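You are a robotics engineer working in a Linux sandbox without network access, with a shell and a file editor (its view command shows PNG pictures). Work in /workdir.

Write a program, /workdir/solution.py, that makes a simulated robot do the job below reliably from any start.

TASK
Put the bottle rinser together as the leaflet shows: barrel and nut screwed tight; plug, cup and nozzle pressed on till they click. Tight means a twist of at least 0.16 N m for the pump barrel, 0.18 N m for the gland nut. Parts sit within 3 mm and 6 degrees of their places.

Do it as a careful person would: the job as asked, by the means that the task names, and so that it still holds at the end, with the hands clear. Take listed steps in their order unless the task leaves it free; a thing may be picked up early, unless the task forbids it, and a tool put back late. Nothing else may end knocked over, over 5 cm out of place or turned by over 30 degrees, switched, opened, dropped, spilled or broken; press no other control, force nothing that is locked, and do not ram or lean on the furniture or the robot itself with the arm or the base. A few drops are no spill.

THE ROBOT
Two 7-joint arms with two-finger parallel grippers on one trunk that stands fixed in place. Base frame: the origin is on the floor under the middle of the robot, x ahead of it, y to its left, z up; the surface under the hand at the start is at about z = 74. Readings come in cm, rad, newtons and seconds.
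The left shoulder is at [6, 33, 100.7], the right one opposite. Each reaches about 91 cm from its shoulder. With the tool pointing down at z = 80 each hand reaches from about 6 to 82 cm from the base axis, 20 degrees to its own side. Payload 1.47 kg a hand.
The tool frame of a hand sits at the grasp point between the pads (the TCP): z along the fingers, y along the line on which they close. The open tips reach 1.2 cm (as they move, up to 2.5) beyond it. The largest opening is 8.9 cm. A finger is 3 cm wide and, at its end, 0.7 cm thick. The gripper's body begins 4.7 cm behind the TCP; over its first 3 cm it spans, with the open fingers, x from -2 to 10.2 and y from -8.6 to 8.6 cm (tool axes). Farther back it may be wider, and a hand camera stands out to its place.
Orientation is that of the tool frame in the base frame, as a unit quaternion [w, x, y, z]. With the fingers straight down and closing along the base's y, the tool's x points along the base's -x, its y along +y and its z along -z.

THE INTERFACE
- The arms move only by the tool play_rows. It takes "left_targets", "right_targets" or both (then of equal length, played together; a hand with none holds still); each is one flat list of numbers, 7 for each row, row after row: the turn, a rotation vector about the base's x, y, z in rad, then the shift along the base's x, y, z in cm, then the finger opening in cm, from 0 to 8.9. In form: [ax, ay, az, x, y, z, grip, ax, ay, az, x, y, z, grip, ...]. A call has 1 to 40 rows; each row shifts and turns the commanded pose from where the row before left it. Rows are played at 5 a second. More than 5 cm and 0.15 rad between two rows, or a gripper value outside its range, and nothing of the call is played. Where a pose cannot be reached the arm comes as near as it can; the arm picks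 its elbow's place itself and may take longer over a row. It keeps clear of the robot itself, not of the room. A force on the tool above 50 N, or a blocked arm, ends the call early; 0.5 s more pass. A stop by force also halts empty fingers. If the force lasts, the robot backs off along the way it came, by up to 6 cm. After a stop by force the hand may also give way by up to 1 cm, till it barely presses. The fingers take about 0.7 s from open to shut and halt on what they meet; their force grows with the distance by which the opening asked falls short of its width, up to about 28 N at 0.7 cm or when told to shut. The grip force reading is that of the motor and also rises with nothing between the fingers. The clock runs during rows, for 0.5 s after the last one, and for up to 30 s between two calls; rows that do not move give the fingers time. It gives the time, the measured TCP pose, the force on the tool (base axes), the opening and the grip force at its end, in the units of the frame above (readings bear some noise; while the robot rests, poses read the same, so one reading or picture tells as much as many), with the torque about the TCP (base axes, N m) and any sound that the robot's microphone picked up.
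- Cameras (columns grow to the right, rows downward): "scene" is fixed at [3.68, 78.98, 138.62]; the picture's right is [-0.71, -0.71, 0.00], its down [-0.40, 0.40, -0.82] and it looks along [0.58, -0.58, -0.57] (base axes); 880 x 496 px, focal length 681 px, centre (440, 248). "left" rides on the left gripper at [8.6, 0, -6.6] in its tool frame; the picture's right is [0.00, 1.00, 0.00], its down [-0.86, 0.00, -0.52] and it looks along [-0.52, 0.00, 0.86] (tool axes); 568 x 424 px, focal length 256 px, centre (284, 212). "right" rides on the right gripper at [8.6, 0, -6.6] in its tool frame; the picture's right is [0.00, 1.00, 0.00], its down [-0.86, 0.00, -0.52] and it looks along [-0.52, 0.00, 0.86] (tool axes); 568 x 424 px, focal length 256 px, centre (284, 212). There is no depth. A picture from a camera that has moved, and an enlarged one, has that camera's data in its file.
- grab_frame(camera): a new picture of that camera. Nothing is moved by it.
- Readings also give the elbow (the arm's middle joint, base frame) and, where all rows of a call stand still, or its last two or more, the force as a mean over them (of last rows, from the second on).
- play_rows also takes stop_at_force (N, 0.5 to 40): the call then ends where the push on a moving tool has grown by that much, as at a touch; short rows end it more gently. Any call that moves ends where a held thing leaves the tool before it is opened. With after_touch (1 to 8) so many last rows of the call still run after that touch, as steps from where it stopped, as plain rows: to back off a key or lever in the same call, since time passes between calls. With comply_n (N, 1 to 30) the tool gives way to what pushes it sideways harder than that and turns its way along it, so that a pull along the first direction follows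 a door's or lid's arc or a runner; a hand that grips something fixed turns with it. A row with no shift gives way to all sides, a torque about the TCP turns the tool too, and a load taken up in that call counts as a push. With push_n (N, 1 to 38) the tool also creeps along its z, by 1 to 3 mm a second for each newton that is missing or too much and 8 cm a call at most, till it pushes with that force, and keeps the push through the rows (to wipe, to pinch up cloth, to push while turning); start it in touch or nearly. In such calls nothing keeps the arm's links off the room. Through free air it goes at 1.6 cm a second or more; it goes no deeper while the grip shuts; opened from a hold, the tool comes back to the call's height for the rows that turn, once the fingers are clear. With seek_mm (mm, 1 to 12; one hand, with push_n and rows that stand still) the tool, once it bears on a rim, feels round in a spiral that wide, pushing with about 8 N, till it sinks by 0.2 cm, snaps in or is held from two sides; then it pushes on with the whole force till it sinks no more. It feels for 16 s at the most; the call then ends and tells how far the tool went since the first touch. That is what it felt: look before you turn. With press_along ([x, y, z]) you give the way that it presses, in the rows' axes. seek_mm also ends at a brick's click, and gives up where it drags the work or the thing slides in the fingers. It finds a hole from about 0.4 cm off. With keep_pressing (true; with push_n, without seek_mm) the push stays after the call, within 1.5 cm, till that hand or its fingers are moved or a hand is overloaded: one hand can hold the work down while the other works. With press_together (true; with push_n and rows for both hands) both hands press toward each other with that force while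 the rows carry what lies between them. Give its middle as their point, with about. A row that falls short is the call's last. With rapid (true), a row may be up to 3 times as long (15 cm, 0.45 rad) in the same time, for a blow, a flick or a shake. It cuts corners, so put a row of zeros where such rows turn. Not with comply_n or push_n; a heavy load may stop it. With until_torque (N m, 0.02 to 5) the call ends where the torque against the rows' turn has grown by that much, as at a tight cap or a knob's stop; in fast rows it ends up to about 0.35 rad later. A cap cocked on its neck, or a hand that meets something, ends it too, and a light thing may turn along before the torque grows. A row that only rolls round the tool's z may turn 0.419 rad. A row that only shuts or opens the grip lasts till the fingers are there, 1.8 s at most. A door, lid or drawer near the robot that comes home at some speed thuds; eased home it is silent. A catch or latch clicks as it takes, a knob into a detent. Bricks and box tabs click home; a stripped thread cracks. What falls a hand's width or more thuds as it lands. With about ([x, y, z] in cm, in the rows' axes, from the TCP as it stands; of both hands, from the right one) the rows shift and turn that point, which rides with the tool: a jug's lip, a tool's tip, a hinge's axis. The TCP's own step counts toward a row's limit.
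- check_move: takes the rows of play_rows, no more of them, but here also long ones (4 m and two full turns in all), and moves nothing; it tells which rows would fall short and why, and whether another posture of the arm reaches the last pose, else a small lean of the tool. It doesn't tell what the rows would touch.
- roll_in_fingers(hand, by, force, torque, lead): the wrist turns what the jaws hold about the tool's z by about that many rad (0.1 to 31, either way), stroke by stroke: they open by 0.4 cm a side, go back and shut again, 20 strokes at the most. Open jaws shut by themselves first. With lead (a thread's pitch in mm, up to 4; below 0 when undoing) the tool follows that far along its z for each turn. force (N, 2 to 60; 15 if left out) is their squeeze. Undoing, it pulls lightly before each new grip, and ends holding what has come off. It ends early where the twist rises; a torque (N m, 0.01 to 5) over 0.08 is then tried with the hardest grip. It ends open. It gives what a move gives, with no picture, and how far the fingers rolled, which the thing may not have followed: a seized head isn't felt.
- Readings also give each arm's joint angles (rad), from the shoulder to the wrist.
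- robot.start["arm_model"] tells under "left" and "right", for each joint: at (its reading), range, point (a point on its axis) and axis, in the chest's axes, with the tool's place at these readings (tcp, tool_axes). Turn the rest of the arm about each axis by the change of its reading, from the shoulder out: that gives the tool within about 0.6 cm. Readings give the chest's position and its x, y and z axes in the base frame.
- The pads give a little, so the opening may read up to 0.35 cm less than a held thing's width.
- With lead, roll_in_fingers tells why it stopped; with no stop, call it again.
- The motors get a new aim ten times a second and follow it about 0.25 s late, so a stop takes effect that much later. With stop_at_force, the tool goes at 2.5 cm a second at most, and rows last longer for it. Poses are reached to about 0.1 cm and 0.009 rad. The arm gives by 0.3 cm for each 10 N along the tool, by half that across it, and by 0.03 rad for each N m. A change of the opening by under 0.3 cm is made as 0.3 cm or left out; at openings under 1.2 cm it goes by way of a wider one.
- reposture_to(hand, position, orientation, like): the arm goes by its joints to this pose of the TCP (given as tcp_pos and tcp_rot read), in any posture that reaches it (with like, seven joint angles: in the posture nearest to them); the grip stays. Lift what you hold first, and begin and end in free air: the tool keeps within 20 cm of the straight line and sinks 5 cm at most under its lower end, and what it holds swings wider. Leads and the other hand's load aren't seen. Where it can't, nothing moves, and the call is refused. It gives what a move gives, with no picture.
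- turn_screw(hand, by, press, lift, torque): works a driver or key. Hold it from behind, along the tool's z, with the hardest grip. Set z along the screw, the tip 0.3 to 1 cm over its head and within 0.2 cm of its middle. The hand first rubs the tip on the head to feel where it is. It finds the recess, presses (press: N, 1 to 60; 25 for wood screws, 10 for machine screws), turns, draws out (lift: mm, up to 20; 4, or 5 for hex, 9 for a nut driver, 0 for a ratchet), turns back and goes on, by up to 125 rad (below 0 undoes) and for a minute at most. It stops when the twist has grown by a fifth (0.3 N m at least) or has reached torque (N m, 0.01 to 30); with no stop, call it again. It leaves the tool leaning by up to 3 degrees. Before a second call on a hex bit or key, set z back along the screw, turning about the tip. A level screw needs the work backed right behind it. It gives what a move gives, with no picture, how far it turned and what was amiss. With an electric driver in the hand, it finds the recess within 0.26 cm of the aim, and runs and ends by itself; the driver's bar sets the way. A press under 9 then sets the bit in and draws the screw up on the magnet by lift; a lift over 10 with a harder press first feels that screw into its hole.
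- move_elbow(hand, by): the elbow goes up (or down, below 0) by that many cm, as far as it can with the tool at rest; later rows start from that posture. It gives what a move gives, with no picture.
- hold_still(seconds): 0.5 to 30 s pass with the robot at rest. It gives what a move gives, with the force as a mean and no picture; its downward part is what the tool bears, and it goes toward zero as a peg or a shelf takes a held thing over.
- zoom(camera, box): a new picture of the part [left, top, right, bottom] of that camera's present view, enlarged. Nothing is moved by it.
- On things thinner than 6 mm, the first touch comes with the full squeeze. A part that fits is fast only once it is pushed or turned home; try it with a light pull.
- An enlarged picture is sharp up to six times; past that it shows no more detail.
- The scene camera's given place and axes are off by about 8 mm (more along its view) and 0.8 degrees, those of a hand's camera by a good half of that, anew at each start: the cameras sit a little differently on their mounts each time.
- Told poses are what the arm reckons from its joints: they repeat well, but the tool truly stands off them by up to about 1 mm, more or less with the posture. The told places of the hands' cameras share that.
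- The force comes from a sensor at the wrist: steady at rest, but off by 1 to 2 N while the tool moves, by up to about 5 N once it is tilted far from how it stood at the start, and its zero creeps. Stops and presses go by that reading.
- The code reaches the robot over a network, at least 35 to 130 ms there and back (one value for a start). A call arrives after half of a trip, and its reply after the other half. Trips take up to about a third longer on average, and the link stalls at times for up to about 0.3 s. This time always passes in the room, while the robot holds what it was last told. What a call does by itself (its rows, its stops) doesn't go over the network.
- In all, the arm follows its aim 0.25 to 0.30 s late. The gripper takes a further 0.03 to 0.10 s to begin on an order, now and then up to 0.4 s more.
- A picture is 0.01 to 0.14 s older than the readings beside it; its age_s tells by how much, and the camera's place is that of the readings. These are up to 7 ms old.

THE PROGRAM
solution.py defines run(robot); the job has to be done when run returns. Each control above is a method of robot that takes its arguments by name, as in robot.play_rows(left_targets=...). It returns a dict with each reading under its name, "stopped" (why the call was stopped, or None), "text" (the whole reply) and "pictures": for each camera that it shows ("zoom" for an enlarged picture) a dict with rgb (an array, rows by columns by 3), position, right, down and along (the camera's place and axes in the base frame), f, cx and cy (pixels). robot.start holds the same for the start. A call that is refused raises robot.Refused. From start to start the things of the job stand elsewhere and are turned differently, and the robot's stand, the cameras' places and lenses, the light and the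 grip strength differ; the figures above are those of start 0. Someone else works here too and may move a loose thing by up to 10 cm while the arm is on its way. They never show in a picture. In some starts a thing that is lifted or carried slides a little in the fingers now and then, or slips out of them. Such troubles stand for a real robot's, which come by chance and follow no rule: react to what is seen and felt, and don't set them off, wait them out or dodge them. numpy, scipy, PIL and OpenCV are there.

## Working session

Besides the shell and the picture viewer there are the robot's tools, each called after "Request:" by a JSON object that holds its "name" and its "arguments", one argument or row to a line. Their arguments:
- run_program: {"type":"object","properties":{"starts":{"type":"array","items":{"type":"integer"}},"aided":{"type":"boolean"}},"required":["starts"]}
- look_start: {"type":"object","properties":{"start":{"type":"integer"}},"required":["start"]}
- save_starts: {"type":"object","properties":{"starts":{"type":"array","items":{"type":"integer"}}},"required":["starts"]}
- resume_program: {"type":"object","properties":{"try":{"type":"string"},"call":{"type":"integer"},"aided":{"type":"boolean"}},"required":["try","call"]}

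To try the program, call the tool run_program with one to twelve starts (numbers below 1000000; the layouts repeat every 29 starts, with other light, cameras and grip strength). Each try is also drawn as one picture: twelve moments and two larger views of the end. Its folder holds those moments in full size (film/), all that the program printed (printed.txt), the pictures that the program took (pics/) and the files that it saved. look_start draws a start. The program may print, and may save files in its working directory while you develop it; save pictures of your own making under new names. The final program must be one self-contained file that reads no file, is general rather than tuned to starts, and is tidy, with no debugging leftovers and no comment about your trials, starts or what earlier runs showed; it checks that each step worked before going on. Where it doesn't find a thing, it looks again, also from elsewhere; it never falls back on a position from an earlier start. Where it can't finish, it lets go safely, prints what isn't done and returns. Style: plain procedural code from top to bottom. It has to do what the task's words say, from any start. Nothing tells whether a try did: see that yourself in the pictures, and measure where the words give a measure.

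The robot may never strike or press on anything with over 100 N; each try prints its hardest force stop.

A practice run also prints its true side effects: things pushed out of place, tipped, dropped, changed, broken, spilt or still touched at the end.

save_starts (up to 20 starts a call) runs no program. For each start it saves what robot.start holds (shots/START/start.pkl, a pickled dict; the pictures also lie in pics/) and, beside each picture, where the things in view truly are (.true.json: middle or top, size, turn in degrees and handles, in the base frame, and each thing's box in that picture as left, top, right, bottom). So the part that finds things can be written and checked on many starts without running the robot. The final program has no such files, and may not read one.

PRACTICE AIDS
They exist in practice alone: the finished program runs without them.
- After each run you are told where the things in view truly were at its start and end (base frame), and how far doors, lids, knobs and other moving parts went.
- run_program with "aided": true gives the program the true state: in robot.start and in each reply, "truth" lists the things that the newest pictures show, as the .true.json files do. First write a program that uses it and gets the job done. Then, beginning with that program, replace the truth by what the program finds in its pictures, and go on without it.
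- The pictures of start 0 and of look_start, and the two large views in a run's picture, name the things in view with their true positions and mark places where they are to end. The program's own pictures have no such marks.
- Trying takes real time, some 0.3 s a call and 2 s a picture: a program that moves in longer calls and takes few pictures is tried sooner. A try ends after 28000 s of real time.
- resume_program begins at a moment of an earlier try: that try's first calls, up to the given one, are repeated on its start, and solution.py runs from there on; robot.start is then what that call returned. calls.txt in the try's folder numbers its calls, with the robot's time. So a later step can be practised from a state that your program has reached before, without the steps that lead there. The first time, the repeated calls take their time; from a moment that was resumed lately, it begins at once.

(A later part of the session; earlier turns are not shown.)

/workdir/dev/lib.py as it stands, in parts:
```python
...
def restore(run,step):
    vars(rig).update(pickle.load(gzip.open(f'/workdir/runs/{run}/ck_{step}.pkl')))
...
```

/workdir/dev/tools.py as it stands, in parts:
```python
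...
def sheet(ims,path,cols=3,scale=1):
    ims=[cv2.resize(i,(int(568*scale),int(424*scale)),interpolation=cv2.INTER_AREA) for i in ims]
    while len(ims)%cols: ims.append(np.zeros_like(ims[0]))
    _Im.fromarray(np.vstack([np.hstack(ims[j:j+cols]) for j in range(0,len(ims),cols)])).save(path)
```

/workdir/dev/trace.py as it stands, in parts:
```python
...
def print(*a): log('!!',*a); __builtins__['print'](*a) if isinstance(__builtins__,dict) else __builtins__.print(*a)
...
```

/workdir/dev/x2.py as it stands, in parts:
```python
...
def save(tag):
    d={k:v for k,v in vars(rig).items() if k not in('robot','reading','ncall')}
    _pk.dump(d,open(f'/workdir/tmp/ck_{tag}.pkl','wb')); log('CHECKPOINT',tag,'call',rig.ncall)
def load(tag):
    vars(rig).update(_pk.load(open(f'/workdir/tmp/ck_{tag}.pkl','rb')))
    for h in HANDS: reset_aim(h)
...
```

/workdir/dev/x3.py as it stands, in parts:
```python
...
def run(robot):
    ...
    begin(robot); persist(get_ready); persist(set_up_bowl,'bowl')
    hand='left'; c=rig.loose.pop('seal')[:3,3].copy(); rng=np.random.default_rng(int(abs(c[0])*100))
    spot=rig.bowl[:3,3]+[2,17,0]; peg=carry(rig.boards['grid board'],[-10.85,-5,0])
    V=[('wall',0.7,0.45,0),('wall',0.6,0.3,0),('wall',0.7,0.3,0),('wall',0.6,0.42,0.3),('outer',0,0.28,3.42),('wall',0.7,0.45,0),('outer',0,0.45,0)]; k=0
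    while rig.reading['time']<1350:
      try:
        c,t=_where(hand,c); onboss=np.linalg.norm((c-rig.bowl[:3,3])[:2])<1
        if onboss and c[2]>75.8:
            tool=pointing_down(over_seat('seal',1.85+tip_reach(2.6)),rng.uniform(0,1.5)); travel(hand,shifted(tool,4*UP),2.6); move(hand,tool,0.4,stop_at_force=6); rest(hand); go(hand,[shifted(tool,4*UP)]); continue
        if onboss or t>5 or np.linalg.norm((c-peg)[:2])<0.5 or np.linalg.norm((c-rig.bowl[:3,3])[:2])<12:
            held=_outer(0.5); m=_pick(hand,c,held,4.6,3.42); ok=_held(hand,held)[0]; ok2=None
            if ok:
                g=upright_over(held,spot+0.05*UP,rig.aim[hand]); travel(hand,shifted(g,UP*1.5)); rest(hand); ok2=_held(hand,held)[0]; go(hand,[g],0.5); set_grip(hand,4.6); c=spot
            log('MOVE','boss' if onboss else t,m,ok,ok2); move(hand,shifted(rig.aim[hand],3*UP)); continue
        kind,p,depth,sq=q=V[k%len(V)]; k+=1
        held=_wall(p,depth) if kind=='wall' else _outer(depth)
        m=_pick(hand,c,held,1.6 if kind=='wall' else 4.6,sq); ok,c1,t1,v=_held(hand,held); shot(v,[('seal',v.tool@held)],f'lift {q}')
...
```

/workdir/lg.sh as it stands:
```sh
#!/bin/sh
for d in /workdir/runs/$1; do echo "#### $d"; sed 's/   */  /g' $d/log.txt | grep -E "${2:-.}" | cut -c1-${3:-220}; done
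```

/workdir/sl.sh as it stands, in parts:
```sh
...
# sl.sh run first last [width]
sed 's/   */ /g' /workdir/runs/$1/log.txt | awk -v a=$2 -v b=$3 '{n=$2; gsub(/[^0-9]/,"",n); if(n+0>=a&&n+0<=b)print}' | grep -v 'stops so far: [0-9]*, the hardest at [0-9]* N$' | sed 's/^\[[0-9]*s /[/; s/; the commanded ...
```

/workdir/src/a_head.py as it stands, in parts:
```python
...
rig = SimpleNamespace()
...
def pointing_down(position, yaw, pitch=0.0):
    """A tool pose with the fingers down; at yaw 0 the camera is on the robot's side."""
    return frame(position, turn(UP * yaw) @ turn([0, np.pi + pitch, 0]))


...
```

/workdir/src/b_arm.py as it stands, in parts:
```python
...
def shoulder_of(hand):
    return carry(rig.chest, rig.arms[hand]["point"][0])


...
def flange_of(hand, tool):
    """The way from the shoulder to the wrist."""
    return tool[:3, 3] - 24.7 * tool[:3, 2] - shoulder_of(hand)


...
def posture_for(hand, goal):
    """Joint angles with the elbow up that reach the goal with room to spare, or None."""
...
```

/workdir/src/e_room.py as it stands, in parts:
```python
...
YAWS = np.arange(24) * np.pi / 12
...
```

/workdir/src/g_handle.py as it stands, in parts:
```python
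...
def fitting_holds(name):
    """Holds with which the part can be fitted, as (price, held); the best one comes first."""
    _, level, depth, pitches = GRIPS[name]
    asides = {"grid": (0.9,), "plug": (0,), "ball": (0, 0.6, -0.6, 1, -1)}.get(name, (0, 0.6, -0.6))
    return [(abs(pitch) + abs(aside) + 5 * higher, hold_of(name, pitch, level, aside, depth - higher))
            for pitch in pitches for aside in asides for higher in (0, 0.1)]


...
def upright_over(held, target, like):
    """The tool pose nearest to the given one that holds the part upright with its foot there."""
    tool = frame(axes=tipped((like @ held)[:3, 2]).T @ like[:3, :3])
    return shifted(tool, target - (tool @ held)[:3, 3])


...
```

View /workdir/tmp/a.png

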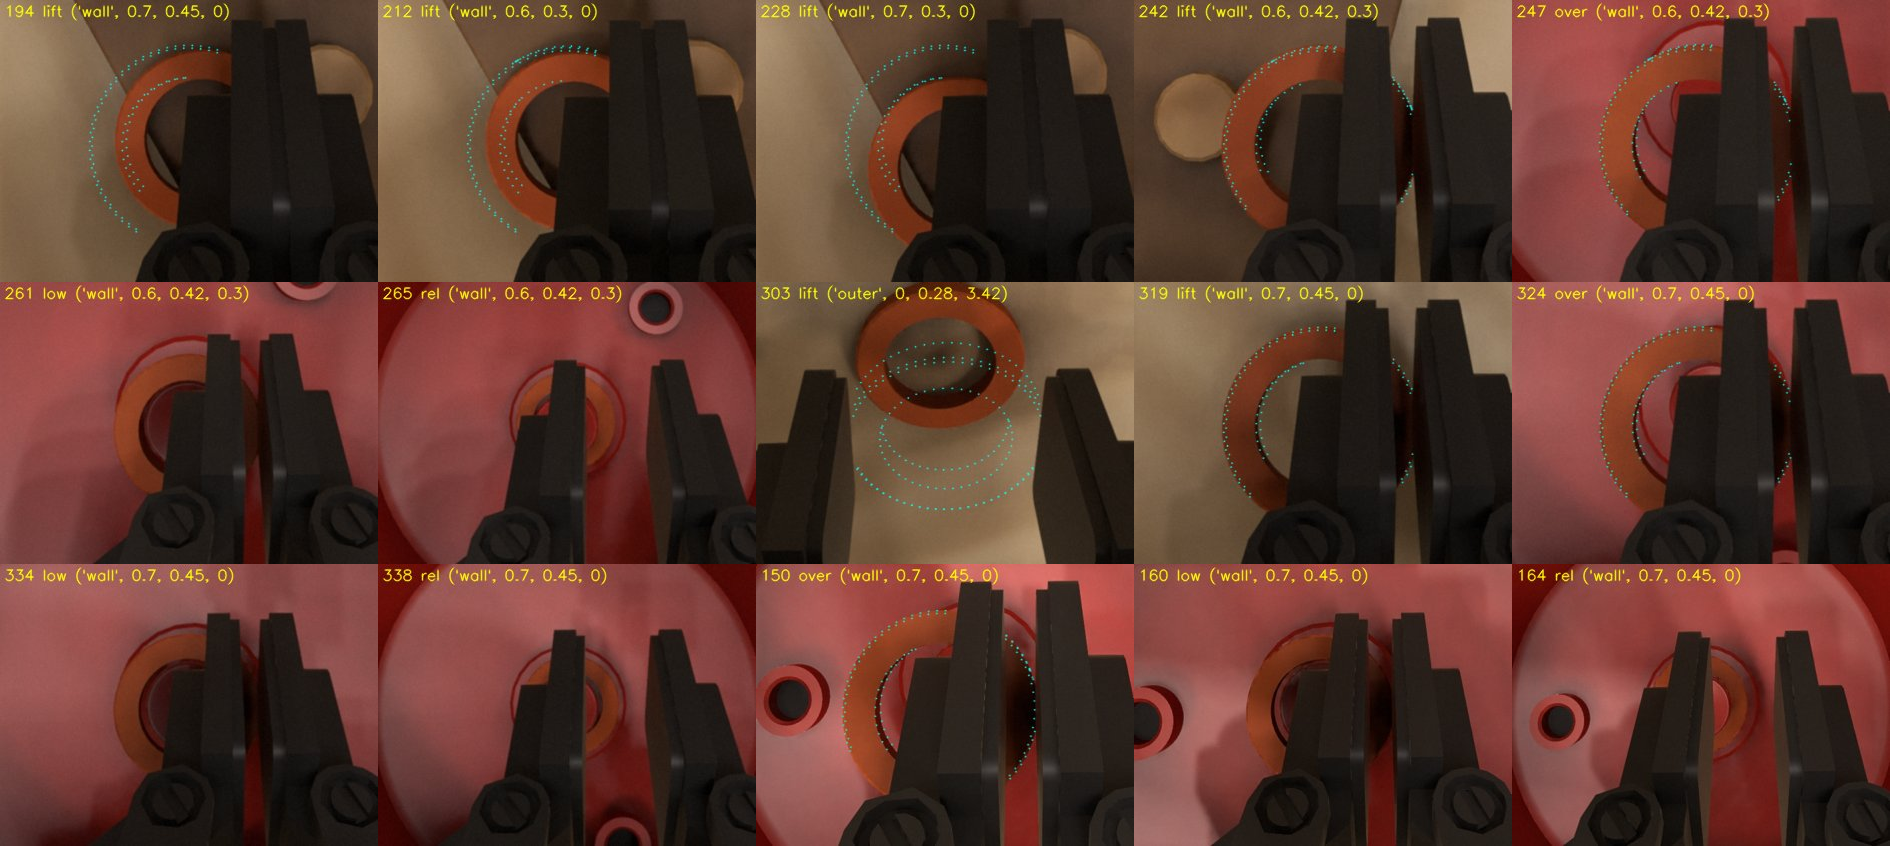

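```bash
cd /workdir && for r in 033_start0 034_start2 034_start6; do echo "#### $r"; awk '/== press_on cup/,0' runs/$r/log.txt | sed 's/   */ /g; s/^\[[0-9]*s /[/' | grep -v posture | sed 's/stopped in row//; s/play_rows//; s/stop_at_force/saf/; s/(left hand): //; s/(right hand): //' | cut -c1-165 | head -48; done
```

```text
#### 033_start0
[#1133] == press_on cup cpu 16
[#1140] look cup [75.44 -15.15 75.00] t0.0 err[0.04 -0.05 0.01] tt0 scores [0.89]
[#1140] take cup right pitch 0.20 lean 11 roll -0 clear 0.60 [-0.62 0.00 4.74]
[#1150] held cup gap 4.96 moved [-0.35 -0.01 0.37] 1.5deg agree [0.43 0.52 0.24 0.24 0.16 0.43 0.12]
[#1154] held cup gap 4.96 moved [-0.10 -0.00 0.03] 1.5deg agree [0.58]
[#1156] hover cup bowl moved [0.00 -0.06] 0.41 guide [0.02 0.01] 0.71
[#1163]  right {'saf': 3} [35.25 -0.67 96.00]  4 touch; the commanded pose now lies on the row's line, as far along as the tool got
[#1168] held cup gap 4.96 moved [-0.03 -0.01 -0.05] 3.0deg agree [0.54]
[#1170] hover cup bowl moved [-0.02 0.01] 0.49 guide [0.05 0.04] 0.68
[#1175]  right {'saf': 3} [35.09 -0.70 95.99]  4 touch; the commanded pose now lies on the row's line, as far along as the tool got
[#1180] held cup gap 4.96 moved [-0.01 -0.00 -0.03] 1.6deg agree [0.54]
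[#1182] hover cup bowl moved [0.04 0.01] 0.47 guide [0.03 0.03] 0.62
[#1191]  right {'saf': 3} [35.19 -0.63 95.99]  4 touch; the commanded pose now lies on the row's line, as far along as the tool got
[#1196] held cup gap 4.96 moved [-0.01 -0.00 0.00] 0.2deg agree [0.51]
[#1198] hover cup bowl moved [-0.01 -0.01] 0.40 guide [0.04 0.03] 0.58
[#1212] align 6 0.025
[#1213]  right {'saf': 3} [35.13 -0.94 95.98]  4 touch; the commanded pose now lies on the row's line, as far along as the tool got
[#1218] held cup gap 4.96 moved [-0.00 0.00 0.00] 0.0deg agree [0.51]
[#1220] hover cup bowl moved [-0.00 0.02] 0.48 guide [0.04 0.03] 0.59
[#1225]  right {'saf': 3} [35.26 -0.88 95.99]  4 touch; the commanded pose now lies on the row's line, as far along as the tool got
[#1230] held cup gap 4.96 moved [-0.00 0.00 0.00] -0.0deg agree [0.52]
[#1232] hover cup bowl moved [-0.00 -0.01] 0.39 guide [0.03 0.04] 0.57
[#1237]  right {'saf': 3} [35.00 -0.73 96.00]  4 touch; the commanded pose now lies on the row's line, as far along as the tool got
[#1238] !! the cup won't go in
[#1243] held cup gap 4.96 moved [-0.05 0.01 0.03] 0.4deg agree [0.51]
[#1249] put down cup [39.95 -19.94 73.72] t0.1 low 73.72
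[#1257] look cup [40.33 -20.11 74.00] t0.0 err[0.03 -0.01 0.01] tt0 scores [0.89]
[#1257] take cup right pitch -0.00 lean 0 roll 0 clear 0.60 [0.00 0.00 4.80]
[#1267] held cup gap 5.16 moved [-0.07 -0.00 0.11] 0.1deg agree [0.45 0.18 0.17 0.21 0.16 0.26 0.14]
[#1271] held cup gap 5.08 moved [-0.04 0.01 0.03] 0.2deg agree [0.52]
[#1273] hover cup bowl moved [0.01 -0.00] 0.40 guide [0.01 0.02] 0.72
[#1286]  right {'saf': 3} [35.31 -0.44 91.46]  14 touch; the commanded pose now lies on the row's line, as far along as the tool got
[#1287] put on cup [0.00 -0.01 12.48] t0.2 F [0.6 -0.3 0.6]
[#1291]  right {'push_n': 22} [35.36 -0.39 91.02] heard: snap
[#1298] press True -0.43
[#1310] inspect cup [0.04 -0.04 12.35] t0.4 [0.84 0.88] true [0.1 0.0 12.5]
[#1310] == press_on nozzle cpu 20
[#1317] look nozzle [59.90 -20.09 74.00] t0.0 err[0.00 0.01 0.00] tt0 scores [0.88]
[#1317] take nozzle right pitch -0.00 lean 0 roll -0 clear 0.60 [0.00 0.00 3.00]
[#1327] held nozzle gap 1.68 moved [-0.08 0.01 0.02] 0.3deg agree [0.73]
[#1331] held nozzle gap 1.68 moved [-0.02 0.00 0.02] 0.0deg agree [0.74]
[#1333] hover nozzle bowl moved [-0.01 0.04] 0.44 guide [0.06 -0.05] 0.71
[#1338]  right {'saf': 3} [35.46 -0.34 93.96]  5 touch; the commanded pose now lies on the row's line, as far along as the tool got
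[#1343] held nozzle gap 1.68 moved [-0.02 0.00 0.02] -0.1deg agree [0.72]
[#1345] hover nozzle bowl moved [0.03 -0.02] 0.39 guide [0.04 -0.04] 0.71
[#1358]  right {'saf': 3} [35.44 -0.28 93.97]  5 touch; the commanded pose now lies on the row's line, as far along as the tool got
[#1359] put on nozzle [-0.06 0.03 16.98] t0.1 F [0.9 0.1 1.4]
[#1362]  right {'push_n': 17} [35.32 -0.41 93.03] heard: snap
#### 034_start2
[#908] == press_on cup cpu 88
[#915] look cup [67.30 -27.27 74.87] t0.2 err[-0.10 -0.06 -0.12] tt0 scores [0.83]
[#915] take cup right pitch -0.00 lean 0 roll 0 clear 0.60 [0.00 0.00 4.80]
[#925] held cup gap 5.2 8.1 moved [0.19 -0.03 -0.16] -0.8deg agree [0.76]
[#929] held cup gap 5.2 7.3 moved [0.03 -0.01 -0.02] -0.2deg agree [0.66]
[#931] hover cup bowl moved [0.00 -0.14] 0.43 guide [-0.02 0.01] 0.63
[#942]  right {'saf': 3} [36.02 -0.19 95.91]  3 touch; the commanded pose now lies on the row's line, as far along as the tool got
[#947] held cup gap 5.2 6.9 moved [-0.01 -0.00 -0.04] 0.1deg agree [0.64]
[#949] hover cup bowl moved [0.02 0.01] 0.49 guide [-0.03 0.02] 0.61
[#954]  right {'saf': 3} [36.03 -0.16 95.86]  3 touch; the commanded pose now lies on the row's line, as far along as the tool got
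[#959] held cup gap 5.2 7.1 moved [-0.00 -0.00 -0.05] -0.1deg agree [0.63]
[#961] hover cup bowl moved [-0.03 -0.01] 0.48 guide [-0.02 0.04] 0.65
[#968]  right {'saf': 3} [36.06 0.01 91.26]  14 touch; the commanded pose now lies on the row's line, as far along as the tool got
[#969] put on cup [0.09 0.18 12.69] t0.5 F [0.5 0.3 0.9]
[#974]  right {'push_n': 22} [36.12 0.15 90.87] heard: snap
[#981] press True -0.32
[#993] inspect cup [0.09 0.07 12.38] t0.3 [0.82 0.78] true [0.0 0.0 12.5]
[#993] == press_on nozzle cpu 90
[#1000] look nozzle [65.11 -35.50 73.94] t0.2 err[-0.09 0.00 -0.06] tt0 scores [0.82]
[#1000] take nozzle right pitch -0.00 lean 0 roll -0 clear 0.60 [0.00 0.00 3.00]
[#1010] held nozzle gap 1.68 27.7 moved [-0.03 -0.03 0.02] 0.6deg agree [0.79]
[#1014] held nozzle gap 1.68 28.0 moved [-0.02 -0.01 0.02] -0.3deg agree [0.75]
[#1016] hover nozzle bowl moved [-0.02 0.01] 0.49 guide [0.04 -0.02] 0.48
[#1023]  right {'saf': 3} [36.14 -0.10 93.92]  5 touch; the commanded pose now lies on the row's line, as far along as the tool got
[#1024] put on nozzle [0.04 0.03 16.94] t0.3 F [0.6 0.1 0.7]
[#1028]  right {'push_n': 17} [36.03 -0.12 93.04] heard: snap
[#1035] press True -0.85
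[#1047] inspect nozzle [0.07 0.12 16.21] t2.5 [0.39 0.23] true [0.0 0.0 16.1]
[#1047] == park right cpu 92
[#1048] !! The rinser is together.
[#1048] END cpu 92
#### 034_start6
[#831] == press_on cup cpu 71
[#838] look cup [76.36 -29.27 75.00] t0.0 err[0.06 -0.07 0.01] tt0 scores [0.89]
[#838] take cup right pitch -0.00 lean 0 roll -0 clear 0.60 [0.00 0.00 4.80]
[#848] held cup gap 5.12 4.3 moved [0.09 0.01 -0.12] -0.8deg agree [0.55]
[#849]  right {} [76.20 -29.31 92.50] right hand out of reach, approached as far as the arm can: row 5 (row 5: the arm is stretched; short by 0.6 cm and 0.0 rad)
[#852] held cup gap 5.15 4.0 moved [0.08 -0.02 -0.06] -0.5deg agree [0.57]
[#854] hover cup bowl moved [0.05 0.04] 0.47 guide [-0.03 0.04] 0.60
[#861]  right {'saf': 3} [37.29 0.14 91.40]  14 touch; the commanded pose now lies on the row's line, as far along as the tool got
[#862] put on cup [0.00 0.07 12.78] t0.4 F [-0.1 -0.1 -0.1]
[#867]  right {'push_n': 22} [37.35 0.27 91.08] heard: snap
[#874] press True -0.32
[#886] inspect cup [-0.02 -0.05 12.45] t0.7 [0.81 0.80] true [0.0 0.0 12.5]
[#886] == press_on nozzle cpu 73
[#892] look nozzle [59.84 -23.07 75.00] t0.0 err[0.04 0.03 0.00] tt0 scores [0.84 0.13]
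[#892] take nozzle right pitch -0.00 lean 0 roll -0 clear 0.60 [0.00 0.00 3.00]
[#902] held nozzle gap 1.68 28.4 moved [-0.08 -0.02 0.02] 0.5deg agree [0.81]
[#906] held nozzle gap 1.68 28.1 moved [-0.01 -0.00 0.01] -0.1deg agree [0.76]
[#908] hover nozzle bowl moved [0.03 0.01] 0.41 guide [0.04 0.05] 0.48
[#917]  right {'saf': 3} [37.36 0.00 94.06]  3 touch; the commanded pose now lies on the row's line, as far along as the tool got
[#922] held nozzle gap 1.68 27.9 moved [-0.00 -0.00 0.00] -0.1deg agree [0.75]
[#924] hover nozzle bowl moved [0.03 -0.01] 0.43 guide [0.02 0.06] 0.45
[#929]  right {'saf': 3} [37.34 0.05 94.05]  4 touch; the commanded pose now lies on the row's line, as far along as the tool got
[#934] held nozzle gap 1.68 26.9 moved [-0.00 -0.00 0.00] -0.0deg agree [0.76]
[#936] hover nozzle bowl moved [-0.03 0.02] 0.42 guide [0.04 0.04] 0.45
[#947]  right {'saf': 3} [37.44 0.08 94.05]  4 touch; the commanded pose now lies on the row's line, as far along as the tool got
[#952] held nozzle gap 1.68 27.7 moved [-0.00 -0.00 0.00] -0.0deg agree [0.75]
[#954] hover nozzle bowl moved [0.04 -0.01] 0.44 guide [0.01 0.05] 0.43
[#963]  right {'saf': 3} [37.23 -0.11 93.87]  5 touch; the commanded pose now lies on the row's line, as far along as the tool got
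[#964] put on nozzle [-0.09 -0.09 17.01] t0.1 F [-0.3 -0.3 1.0]
[#968]  right {'push_n': 17} [37.14 -0.17 92.94] heard: snap
[#975] press True -0.92
[#987] inspect nozzle [-0.11 -0.02 16.08] t0.8 [0.68 0.71] true [0.0 0.0 16.1]
[#987] == park right cpu 75
[#988] !! The rinser is together.
[#988] END cpu 75
```

```bash
cd /workdir && python3 - <<'EOF'
import glob
from PIL import Image
fs=sorted(glob.glob('runs/034_start6/dbg/*guide_nozzle*'))[:1]+sorted(glob.glob('runs/034_start2/dbg/*guide_nozzle*'))[:1]+sorted(glob.glob('runs/034_start2/dbg/*guide_cup*'))[:1]+sorted(glob.glob('runs/034_start2/dbg/*held_cup*'))[1:2]+sorted(glob.glob('runs/033_start0/dbg/*held_cup*'))[1:2]+sorted(glob.glob('runs/034_start6/dbg/*guide_nut*'))[:1]+sorted(glob.glob('runs/034_start6/dbg/*held_nut*'))[1:2]+sorted(glob.glob('runs/034_start6/dbg/*guide_bush*'))[:1]
S=Image.new('RGB',(378*4,282*2))
for k,f in enumerate(fs): S.paste(Image.open(f),(378*(k%4),282*(k//4)))
S.save('tmp/a.png')
EOF
for r in 034_start2 034_start6 034_start8 034_start11; do echo "#### $r"; awk '/== screw_on nut/,/put on nut/' runs/$r/log.txt | sed 's/   */ /g; s/^\[[0-9]*s /[/' | grep -v posture | sed 's/stopped in row//; s/play_rows//; s/stop_at_force/saf/; s/(left hand): //; s/(right hand): //; s/; the commanded.*//' | grep -E 'hover|touch|put on|held' | cut -c1-125 | head -14; done
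```

```text
#### 034_start2
[#707] held nut gap 4.2 27.5 moved [-0.09 -0.02 0.07] 0.3deg agree [0.65]
[#711] held nut gap 4.2 28.1 moved [-0.01 -0.01 0.01] 0.3deg agree [0.76]
[#713] hover nut bowl moved [0.01 -0.02] 0.72 guide [0.06 -0.05] 0.68
[#730]  right {'saf': 3} [35.22 0.49 86.97]  4 touch
[#735] held nut gap 4.2 28.1 moved [-0.01 -0.00 0.01] 0.1deg agree [0.75]
[#737] hover nut bowl moved [0.00 -0.00] 0.72 guide [0.06 -0.06] 0.68
[#744]  right {'saf': 3} [35.21 0.51 86.94]  4 touch
[#749] held nut gap 4.2 28.1 moved [0.01 -0.00 -0.01] 0.0deg agree [0.75]
[#751] hover nut bowl moved [0.01 -0.02] 0.72 guide [0.06 -0.05] 0.66
[#756]  right {'saf': 3} [35.36 0.58 86.93]  4 touch
[#761] held nut gap 4.2 28.0 moved [0.00 0.00 -0.00] 0.4deg agree [0.74]
[#763] hover nut bowl moved [0.01 -0.00] 0.72 guide [0.06 -0.04] 0.67
[#770]  right {'saf': 3} [35.11 0.42 86.55]  4 touch
[#771] put on nut [-0.11 -0.04 9.34] t0.2 F [1.8 -0.1 -0.8]
#### 034_start6
[#628] held nut gap 4.2 28.0 moved [-0.11 -0.02 0.02] 0.8deg agree [0.66]
[#632] held nut gap 4.2 27.7 moved [0.00 -0.00 -0.01] 0.1deg agree [0.69]
[#634] hover nut bowl moved [-0.00 -0.00] 0.71 guide [-0.04 -0.03] 0.71
[#639]  right {'saf': 3} [36.39 0.23 86.96]  4 touch
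[#644] held nut gap 4.2 27.9 moved [0.00 -0.00 -0.00] 0.3deg agree [0.75]
[#646] hover nut bowl moved [0.01 -0.01] 0.72 guide [-0.04 -0.03] 0.70
[#653]  right {'saf': 3} [36.39 0.18 86.97]  4 touch
[#658] held nut gap 4.2 27.4 moved [-0.00 0.00 0.00] 0.3deg agree [0.76]
[#660] hover nut bowl moved [0.01 -0.00] 0.72 guide [-0.05 -0.04] 0.69
[#669]  right {'saf': 3} [36.47 0.24 86.97]  4 touch
[#674] held nut gap 4.2 27.5 moved [-0.00 0.00 0.00] 0.1deg agree [0.74]
[#676] hover nut bowl moved [0.00 0.01] 0.71 guide [-0.05 -0.03] 0.69
[#682] put on nut [-0.11 -0.03 9.44] t0.4 F [1.1 0.7 0.4]
#### 034_start8
[#682] held nut gap 4.19 28.1 moved [-0.09 -0.00 0.03] 0.3deg agree [0.65]
[#686] held nut gap 4.19 27.7 moved [-0.01 0.00 0.00] 0.1deg agree [0.72]
[#688] hover nut bowl moved [0.03 0.01] 0.73 guide [0.03 0.02] 0.72
[#697]  right {'saf': 3} [34.72 -7.28 87.01]  4 touch
[#702] held nut gap 4.19 28.1 moved [0.00 -0.00 0.00] 0.1deg agree [0.73]
[#704] hover nut bowl moved [0.00 -0.01] 0.74 guide [0.03 0.02] 0.73
[#709]  right {'saf': 3} [34.57 -7.34 86.62]  4 touch
[#710] put on nut [-0.09 -0.01 9.43] t0.1 F [-1.8 -0.8 -0.3]
#### 034_start11
[#632] held nut gap 4.21 28.1 moved [-0.04 0.01 0.07] 0.5deg agree [0.69]
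[#636] held nut gap 4.21 27.3 moved [-0.01 -0.00 0.01] 0.1deg agree [0.72]
[#638] hover nut bowl moved [-0.00 0.02] 0.74 guide [0.06 0.01] 0.74
[#647]  right {'saf': 3} [37.04 0.33 87.03]  4 touch
[#652] held nut gap 4.21 27.8 moved [0.00 0.00 -0.01] 0.9deg agree [0.73]
[#654] hover nut bowl moved [0.02 -0.01] 0.75 guide [0.06 0.01] 0.75
[#662] put on nut [-0.03 -0.07 9.40] t0.0 F [-1.0 -0.8 0.9]
```

View /workdir/tmp/a.png

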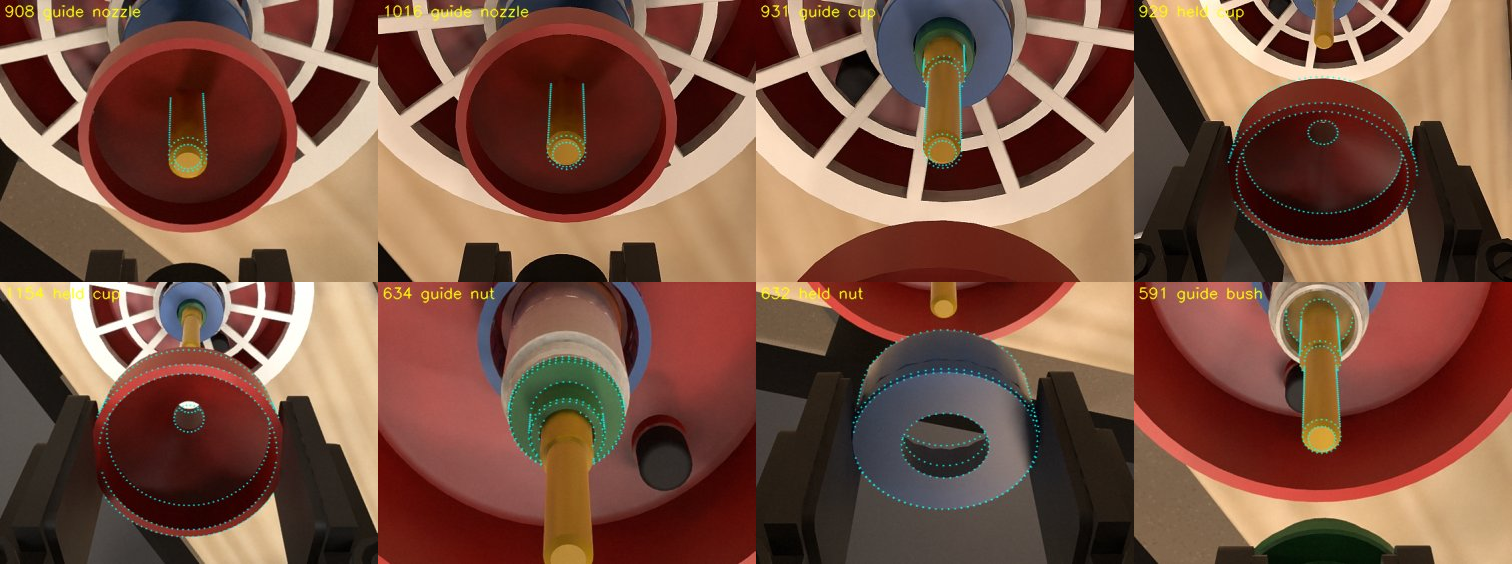

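```bash
cd /workdir && cat > tmp/r1.py <<'EOF'
exec(open('/workdir/dev/lib.py').read())
restore('034_start1','cup')
print('shoulder',shoulder_of('right'),rig.arms['right']['range'].round(2).tolist())
for n,h in (('cup',21.5),('nozzle',23.8),('cup',17.5)):
  held=fitting_holds(n)[0][1]
  for x in (35,37):
    row=[]
    for y in (-10,-8,-6,-4,-2,0,2,4,6,8,10):
        row.append(sum(posture_for('right',upright_over(held,np.array([x,y,74+h]),pointing_down((0,0,0),yaw))) is not None for yaw in YAWS))
    print(n,h,x,row)
t=upright_over(held,np.array([35.7,7.5,74+17.5]),pointing_down((0,0,0),0)); print(np.linalg.norm(flange_of('right',t)))
import glob
ims=[]
for f in sorted(glob.glob('runs/03[24]_*/bore_*.pkl')):
    v,b=pickle.load(open(f,'rb')); ims.append(v['rgb']); print(f,v['rgb'].shape,round(v['f']))
sheet(ims,'tmp/a.png',6,0.5)
EOF
python3 tmp/r1.py; awk '/== press_on cup/,0' runs/034_start1/log.txt | sed 's/   */ /g' | cut -c1-200 | head -12;  ./lg.sh '034_start*' 'put down bowl' 80 | grep put
```

```text
shoulder [  6.013 -32.998 100.71 ] [[-3.05, 3.05], [-2.02, 2.06], [-3.05, 3.05], [-0.05, 3.16], [-3.05, 3.05], [-1.66, 3.11], [-3.05, 3.05]]
cup 21.5 35 [22, 22, 22, 23, 22, 22, 22, 22, 22, 22, 22]
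cup 21.5 37 [22, 22, 22, 22, 23, 22, 22, 22, 22, 22, 22]
nozzle 23.8 35 [22, 22, 22, 23, 22, 22, 22, 22, 22, 22, 22]
nozzle 23.8 37 [22, 22, 22, 22, 23, 22, 22, 22, 22, 22, 22]
cup 17.5 35 [22, 22, 22, 23, 22, 22, 22, 22, 22, 22, 22]
cup 17.5 37 [22, 22, 22, 22, 23, 22, 22, 22, 22, 22, 22]
54.15652055059823
runs/032_start0/bore_ball_580.pkl (424, 568, 3) 1290
runs/032_start0/bore_spring_681.pkl (424, 568, 3) 1429
runs/034_start1/bore_ball_821.pkl (424, 568, 3) 1293
runs/034_start1/bore_spring_861.pkl (424, 568, 3) 1290
runs/034_start11/bore_ball_482.pkl (424, 568, 3) 1307
runs/034_start11/bore_spring_521.pkl (424, 568, 3) 1307
runs/034_start12/bore_ball_502.pkl (424, 568, 3) 1281
runs/034_start12/bore_spring_567.pkl (424, 568, 3) 1295
runs/034_start2/bore_ball_553.pkl (424, 568, 3) 1291
runs/034_start2/bore_spring_600.pkl (424, 568, 3) 1288
runs/034_start6/bore_ball_487.pkl (424, 568, 3) 1299
runs/034_start6/bore_spring_526.pkl (424, 568, 3) 1310
runs/034_start8/bore_ball_509.pkl (424, 568, 3) 1305
runs/034_start8/bore_spring_576.pkl (424, 568, 3) 1289
[1704s #1193] == press_on cup cpu 165
[1720s #1200] look cup [72.78 -20.11 74.93] t0.2 err[-0.02 0.09 -0.06] tt0 scores [0.83]
[1720s #1200] take cup right pitch -0.00 lean 0 roll -0 clear 0.60 [0.00 0.00 4.80]
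[1730s #1208] play_rows right {} [72.81 -20.15 82.20] stopped in row 4 (right hand): the held thing left the tool
[1730s #1208] !! the right hand was stopped: stopped in row 4 (right hand): the held thing left the tool; the commanded pose is now the measured one
[1763s #1242] parts 3s nozzle[58 -2] cup[73 -20] missing []
[1775s #1248] look cup [72.72 -19.90 75.00] t0.0 err[0.02 0.10 0.01] tt0 scores [0.87]
[1775s #1248] take cup right pitch -0.00 lean 0 roll -0 clear 0.60 [0.00 0.00 4.80]
[1787s #1258] held cup gap 5.15 4.0 moved [0.11 0.02 -0.11] -0.8deg agree [0.56]
[1787s #1258] !! the right hand can't reach the seat of the cup
[1793s #1263] held cup gap 5.15 4.3 moved [0.15 0.02 -0.11] -0.9deg agree [0.63]
[1796s #1265] play_rows right {'stop_at_force': 2.5} [40.05 -19.97 78.81] stopped in row 4 (right hand): touch; the commanded pose now lies on the row's line, as far along as the tool got
[296s #182]  put down bowl [35.07 8.97 74.03] t0.3 low 74.03
[158s #83]  put down bowl [36.01 1.00 73.99] t0.1 low 73.99
[168s #82]  put down bowl [37.09 0.99 74.05] t0.3 low 74.05
[156s #83]  put down bowl [34.96 8.99 74.57] t0.3 low 74.57
[144s #83]  put down bowl [34.95 0.95 74.07] t0.0 low 74.07
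[160s #83]  put down bowl [35.08 3.99 74.08] t0.3 low 74.08
[156s #83]  put down bowl [35.99 1.04 74.04] t0.1 low 74.04
[169s #85]  put down bowl [35.09 0.98 74.00] t0.1 low 74.00
[156s #85]  put down bowl [36.95 0.95 74.01] t0.3 low 74.01
[154s #85]  put down bowl [37.03 1.05 74.02] t0.1 low 74.02
[163s #85]  put down bowl [35.02 -6.06 74.04] t0.1 low 74.04
```

View /workdir/tmp/a.png

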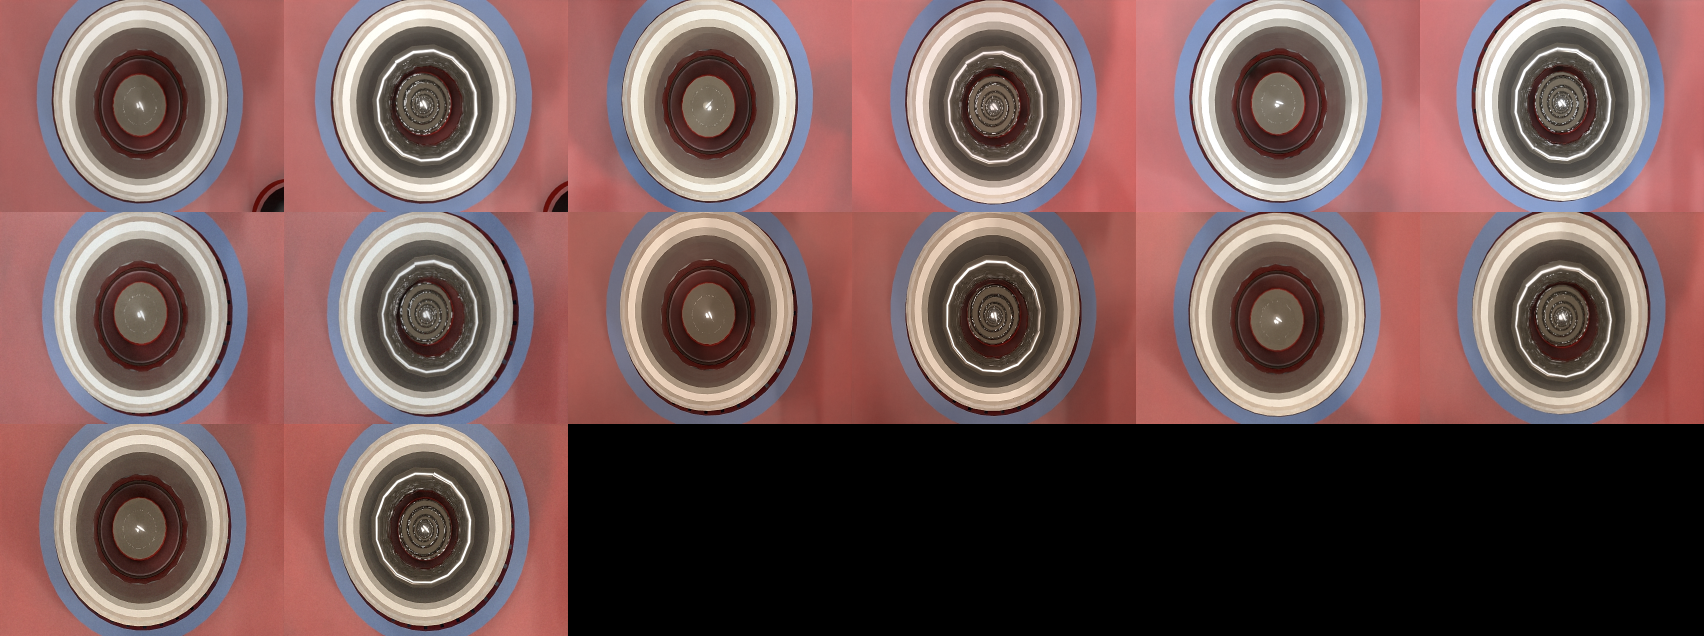

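```bash
cd /workdir && cat runs/034_start*/log.txt | grep -E 'short' | sed 's/   */ /g; s/.*play_rows//; s/hand out of reach, approached as far as the arm can//' | cut -c1-150 | head -30; cat runs/034_start*/log.txt | grep -c posture; for s in 2 8; do grep ' posture' runs/034_start$s/log.txt | sed 's/   */ /g' | cut -c1-150 | awk 'NR%6==1' | head -12; done; cat tmp/p1.py
```

```text
 left {} [60.95 0.48 101.00] left : row 12 (row 12: joint 1 at its end (1 is at the shoulder); short by 0.5 cm and 0.052 rad)
 left {} [60.97 0.49 101.03] left : row 1 (row 1: joint 1 at its end (1 is at the shoulder); short by 0.5 cm and 0.035 rad)
 left {} [81.96 7.23 89.02] left : row 15 (row 15: the arm is stretched; short by 0.2 cm and 0.14 rad)
 left {} [81.69 7.15 89.05] left : row 4 (row 4: the arm is stretched; short by 0.2 cm and 0.087 rad)
 left {} [81.51 7.20 91.29] left : row 2 (row 2: the arm is stretched; short by 2.2 cm and 0.0 rad)
 left {} [81.37 7.27 92.12] left : row 1 (row 1: the arm is stretched; short by 1.0 cm and 0.0 rad)
 left {} [81.25 7.36 93.75] left : row 2 (row 2: the arm is stretched; short by 1.7 cm and 0.0 rad)
 right {} [76.20 -29.31 92.50] right : row 5 (row 5: the arm is stretched; short by 0.6 cm and 0.0 rad)
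 left {} [60.91 0.50 100.93] left : row 12 (row 12: joint 1 at its end (1 is at the shoulder); short by 0.5 cm and 0.035 rad)
 left {} [61.00 0.44 100.96] left : row 1 (row 1: joint 1 at its end (1 is at the shoulder); short by 0.5 cm and 0.035 rad)
 left {} [61.04 0.43 100.82] left : row 14 (row 14: joint 1 at its end (1 is at the shoulder); short by 0.5 cm and 0.035 rad)
 left {} [61.03 0.42 100.87] left : row 1 (row 1: joint 1 at its end (1 is at the shoulder); short by 0.4 cm and 0.035 rad)
 left {} [61.00 0.45 100.88] left : row 14 (row 14: joint 1 at its end (1 is at the shoulder); short by 0.5 cm and 0.052 rad)
 left {} [61.00 0.52 100.90] left : row 1 (row 1: joint 1 at its end (1 is at the shoulder); short by 0.4 cm and 0.035 rad)
198
[81s #46] posture right [0.7 -1.3 -0.7 2.6 -0.6 1.7 -1.4] planned [-0.4 -0.9 -0.0 2.6 -0.0 1.4 -2.1] off [-0.00 -0.01 0.01 -0.09 -0.04 0.08]
[654s #407] posture right [1.1 1.1 -1.4 1.3 1.2 1.3 -0.5] planned [0.4 0.6 -0.0 1.4 -0.0 0.9 0.1] off [0.00 0.00 -0.01 -0.05 -0.10 -0.03]
[882s #533] posture right [2.4 0.7 -1.7 2.2 0.8 1.2 -0.8] planned [0.9 -0.0 -0.0 2.2 -0.0 0.9 -0.2] off [-0.00 -0.00 0.00 -0.07 -0.08 -0.10]
[984s #604] posture right [0.8 0.9 -1.0 1.2 0.9 1.2 -0.7] planned [0.2 0.6 0.0 1.3 0.1 1.0 -0.3] off [-0.00 -0.00 0.00 -0.10 -0.02 0.03]
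[1470s #901] posture left [2.7 -1.1 -1.3 2.0 -1.0 1.6 -0.8] planned [0.9 -0.1 0.0 2.1 -0.0 1.1 -1.5] off [-0.00 0.00 0.00 0.10 -0.11 0.01]
[1675s #1048] posture right [0.8 -1.3 -0.7 2.6 -0.7 1.7 -1.3] planned [-0.4 -0.9 -0.0 2.6 -0.0 1.4 -2.1] off [0.01 0.00 0.00 -0.06 -0.05 -0.10]
[348s #218] posture left [0.4 0.1 0.4 2.2 -0.0 0.9 -1.0] planned [0.8 0.1 0.0 2.2 -0.0 0.9 -1.0] off [0.00 0.00 -0.00 -0.17 0.18 -0.59]
[1386s #981] posture left [2.4 -1.0 -1.4 1.5 -1.1 1.7 -0.8] planned [0.2 0.3 -0.0 1.5 -0.0 1.3 -1.4] off [-0.00 -0.00 0.00 -0.09 -0.13 -0.14]
[1431s #1028] posture left [1.3 -1.7 -0.7 2.5 -0.8 2.1 -1.0] planned [-0.4 -0.9 0.0 2.6 -0.0 1.4 -2.1] off [0.00 -0.01 -0.00 -0.03 0.05 0.05]
[1560s #1126] posture left [2.1 -1.3 -1.2 1.4 -1.3 2.0 -1.1] planned [-0.2 0.3 0.0 1.5 -0.0 1.3 -1.8] off [-0.00 0.00 0.00 0.06 0.10 -0.10]
[1622s #1185] posture left [2.9 -1.1 -1.5 1.2 -1.1 1.8 -0.5] planned [0.6 0.5 -0.0 1.3 -0.0 1.4 -1.0] off [-0.00 0.00 -0.00 -0.15 0.06 0.00]
[1718s #1261] posture left [1.3 -1.7 -0.7 2.5 -0.8 2.2 -0.9] planned [-0.4 -0.9 0.0 2.6 -0.0 1.4 -2.1] off [-0.00 0.00 -0.00 -0.09 0.03 -0.05]
exec(open('/workdir/dev/lib.py').read())
import time
def setup(s):
    D=dataset(s); st=dict(D.start); st['pictures']=D.pictures
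    begin(SimpleNamespace(start=st)); rig.mount=D.mount
    rig.boards,rig.leaflet,rig.ground=pickle.load(open(f'/workdir/data/sv/f{s}.pkl','rb')); rig.loose=pickle.load(open(f'/workdir/data/sv/p{s}.pkl','rb'))
    for n,vs in D.close.items():
        if n!='ball' and D.truth[n]['tilt']>2: rig.loose[n]=locate(n,vs)[0][1]
        elif n in D.upright: rig.loose[n]=D.upright[n]
    rig.loose['ball']=frame(np.array(D.truth['ball']['centre'])-0.7*UP)
    return D
def desc(h,held,t): return f'{h[0]} b{pitch_of(held):.2f} lean{np.degrees(np.arccos(-t[2,2].clip(-1,1))):.0f} roll{np.degrees(t[2,1]):.0f} cl{clearance(t,openings_for(n)[0],obstacles(n)):.2f}'
if __name__=='__main__':
  for s in list(map(int,sys.argv[1:])) or STARTS:
    D=setup(s); out=[]
    for n,_ in STEPS:
        t0=time.time(); pose=rig.loose[n]; h,_=two_looks(n,pose); t1=time.time(); rig.working=h
        g=next(grasps_of(n,pose,fitting_holds(n)),None)
        if g: 
            if tilt_of(pose)>0.05 or abs(pitch_of(g[1]))>0.01 and n!='grid' or time.time()-t1>1: out.append(f'{n}: direct {desc(*g)} {time.time()-t1:.1f}s')
        else:
            p=plan_standing(n,pose); k='STAND'
            if not p: p=plan_laying(n,pose); k='LAY'
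            out.append(f'{n}({np.degrees(tilt_of(pose)):.0f}): '+(f'{k} {desc(*p[:3])} -> {p[3][:2,3].round()} lean{np.degrees(np.arccos(-p[3][2,2].clip(-1,1))):.0f}' if p else 'NONE')+f' {time.time()-t1:.1f}s')
        del rig.loose[n]
        if n=='bowl': rig.bowl=frame([37,1,74]); rig.fitted[n]=np.zeros(3); rig.drain=heading(0)*5.39
        else: rig.fitted[n]=seat_guesses(n)[0][:3,3]
    print(s,f'look {t1-t0:.1f}s',' | '.join(out),flush=True)
```

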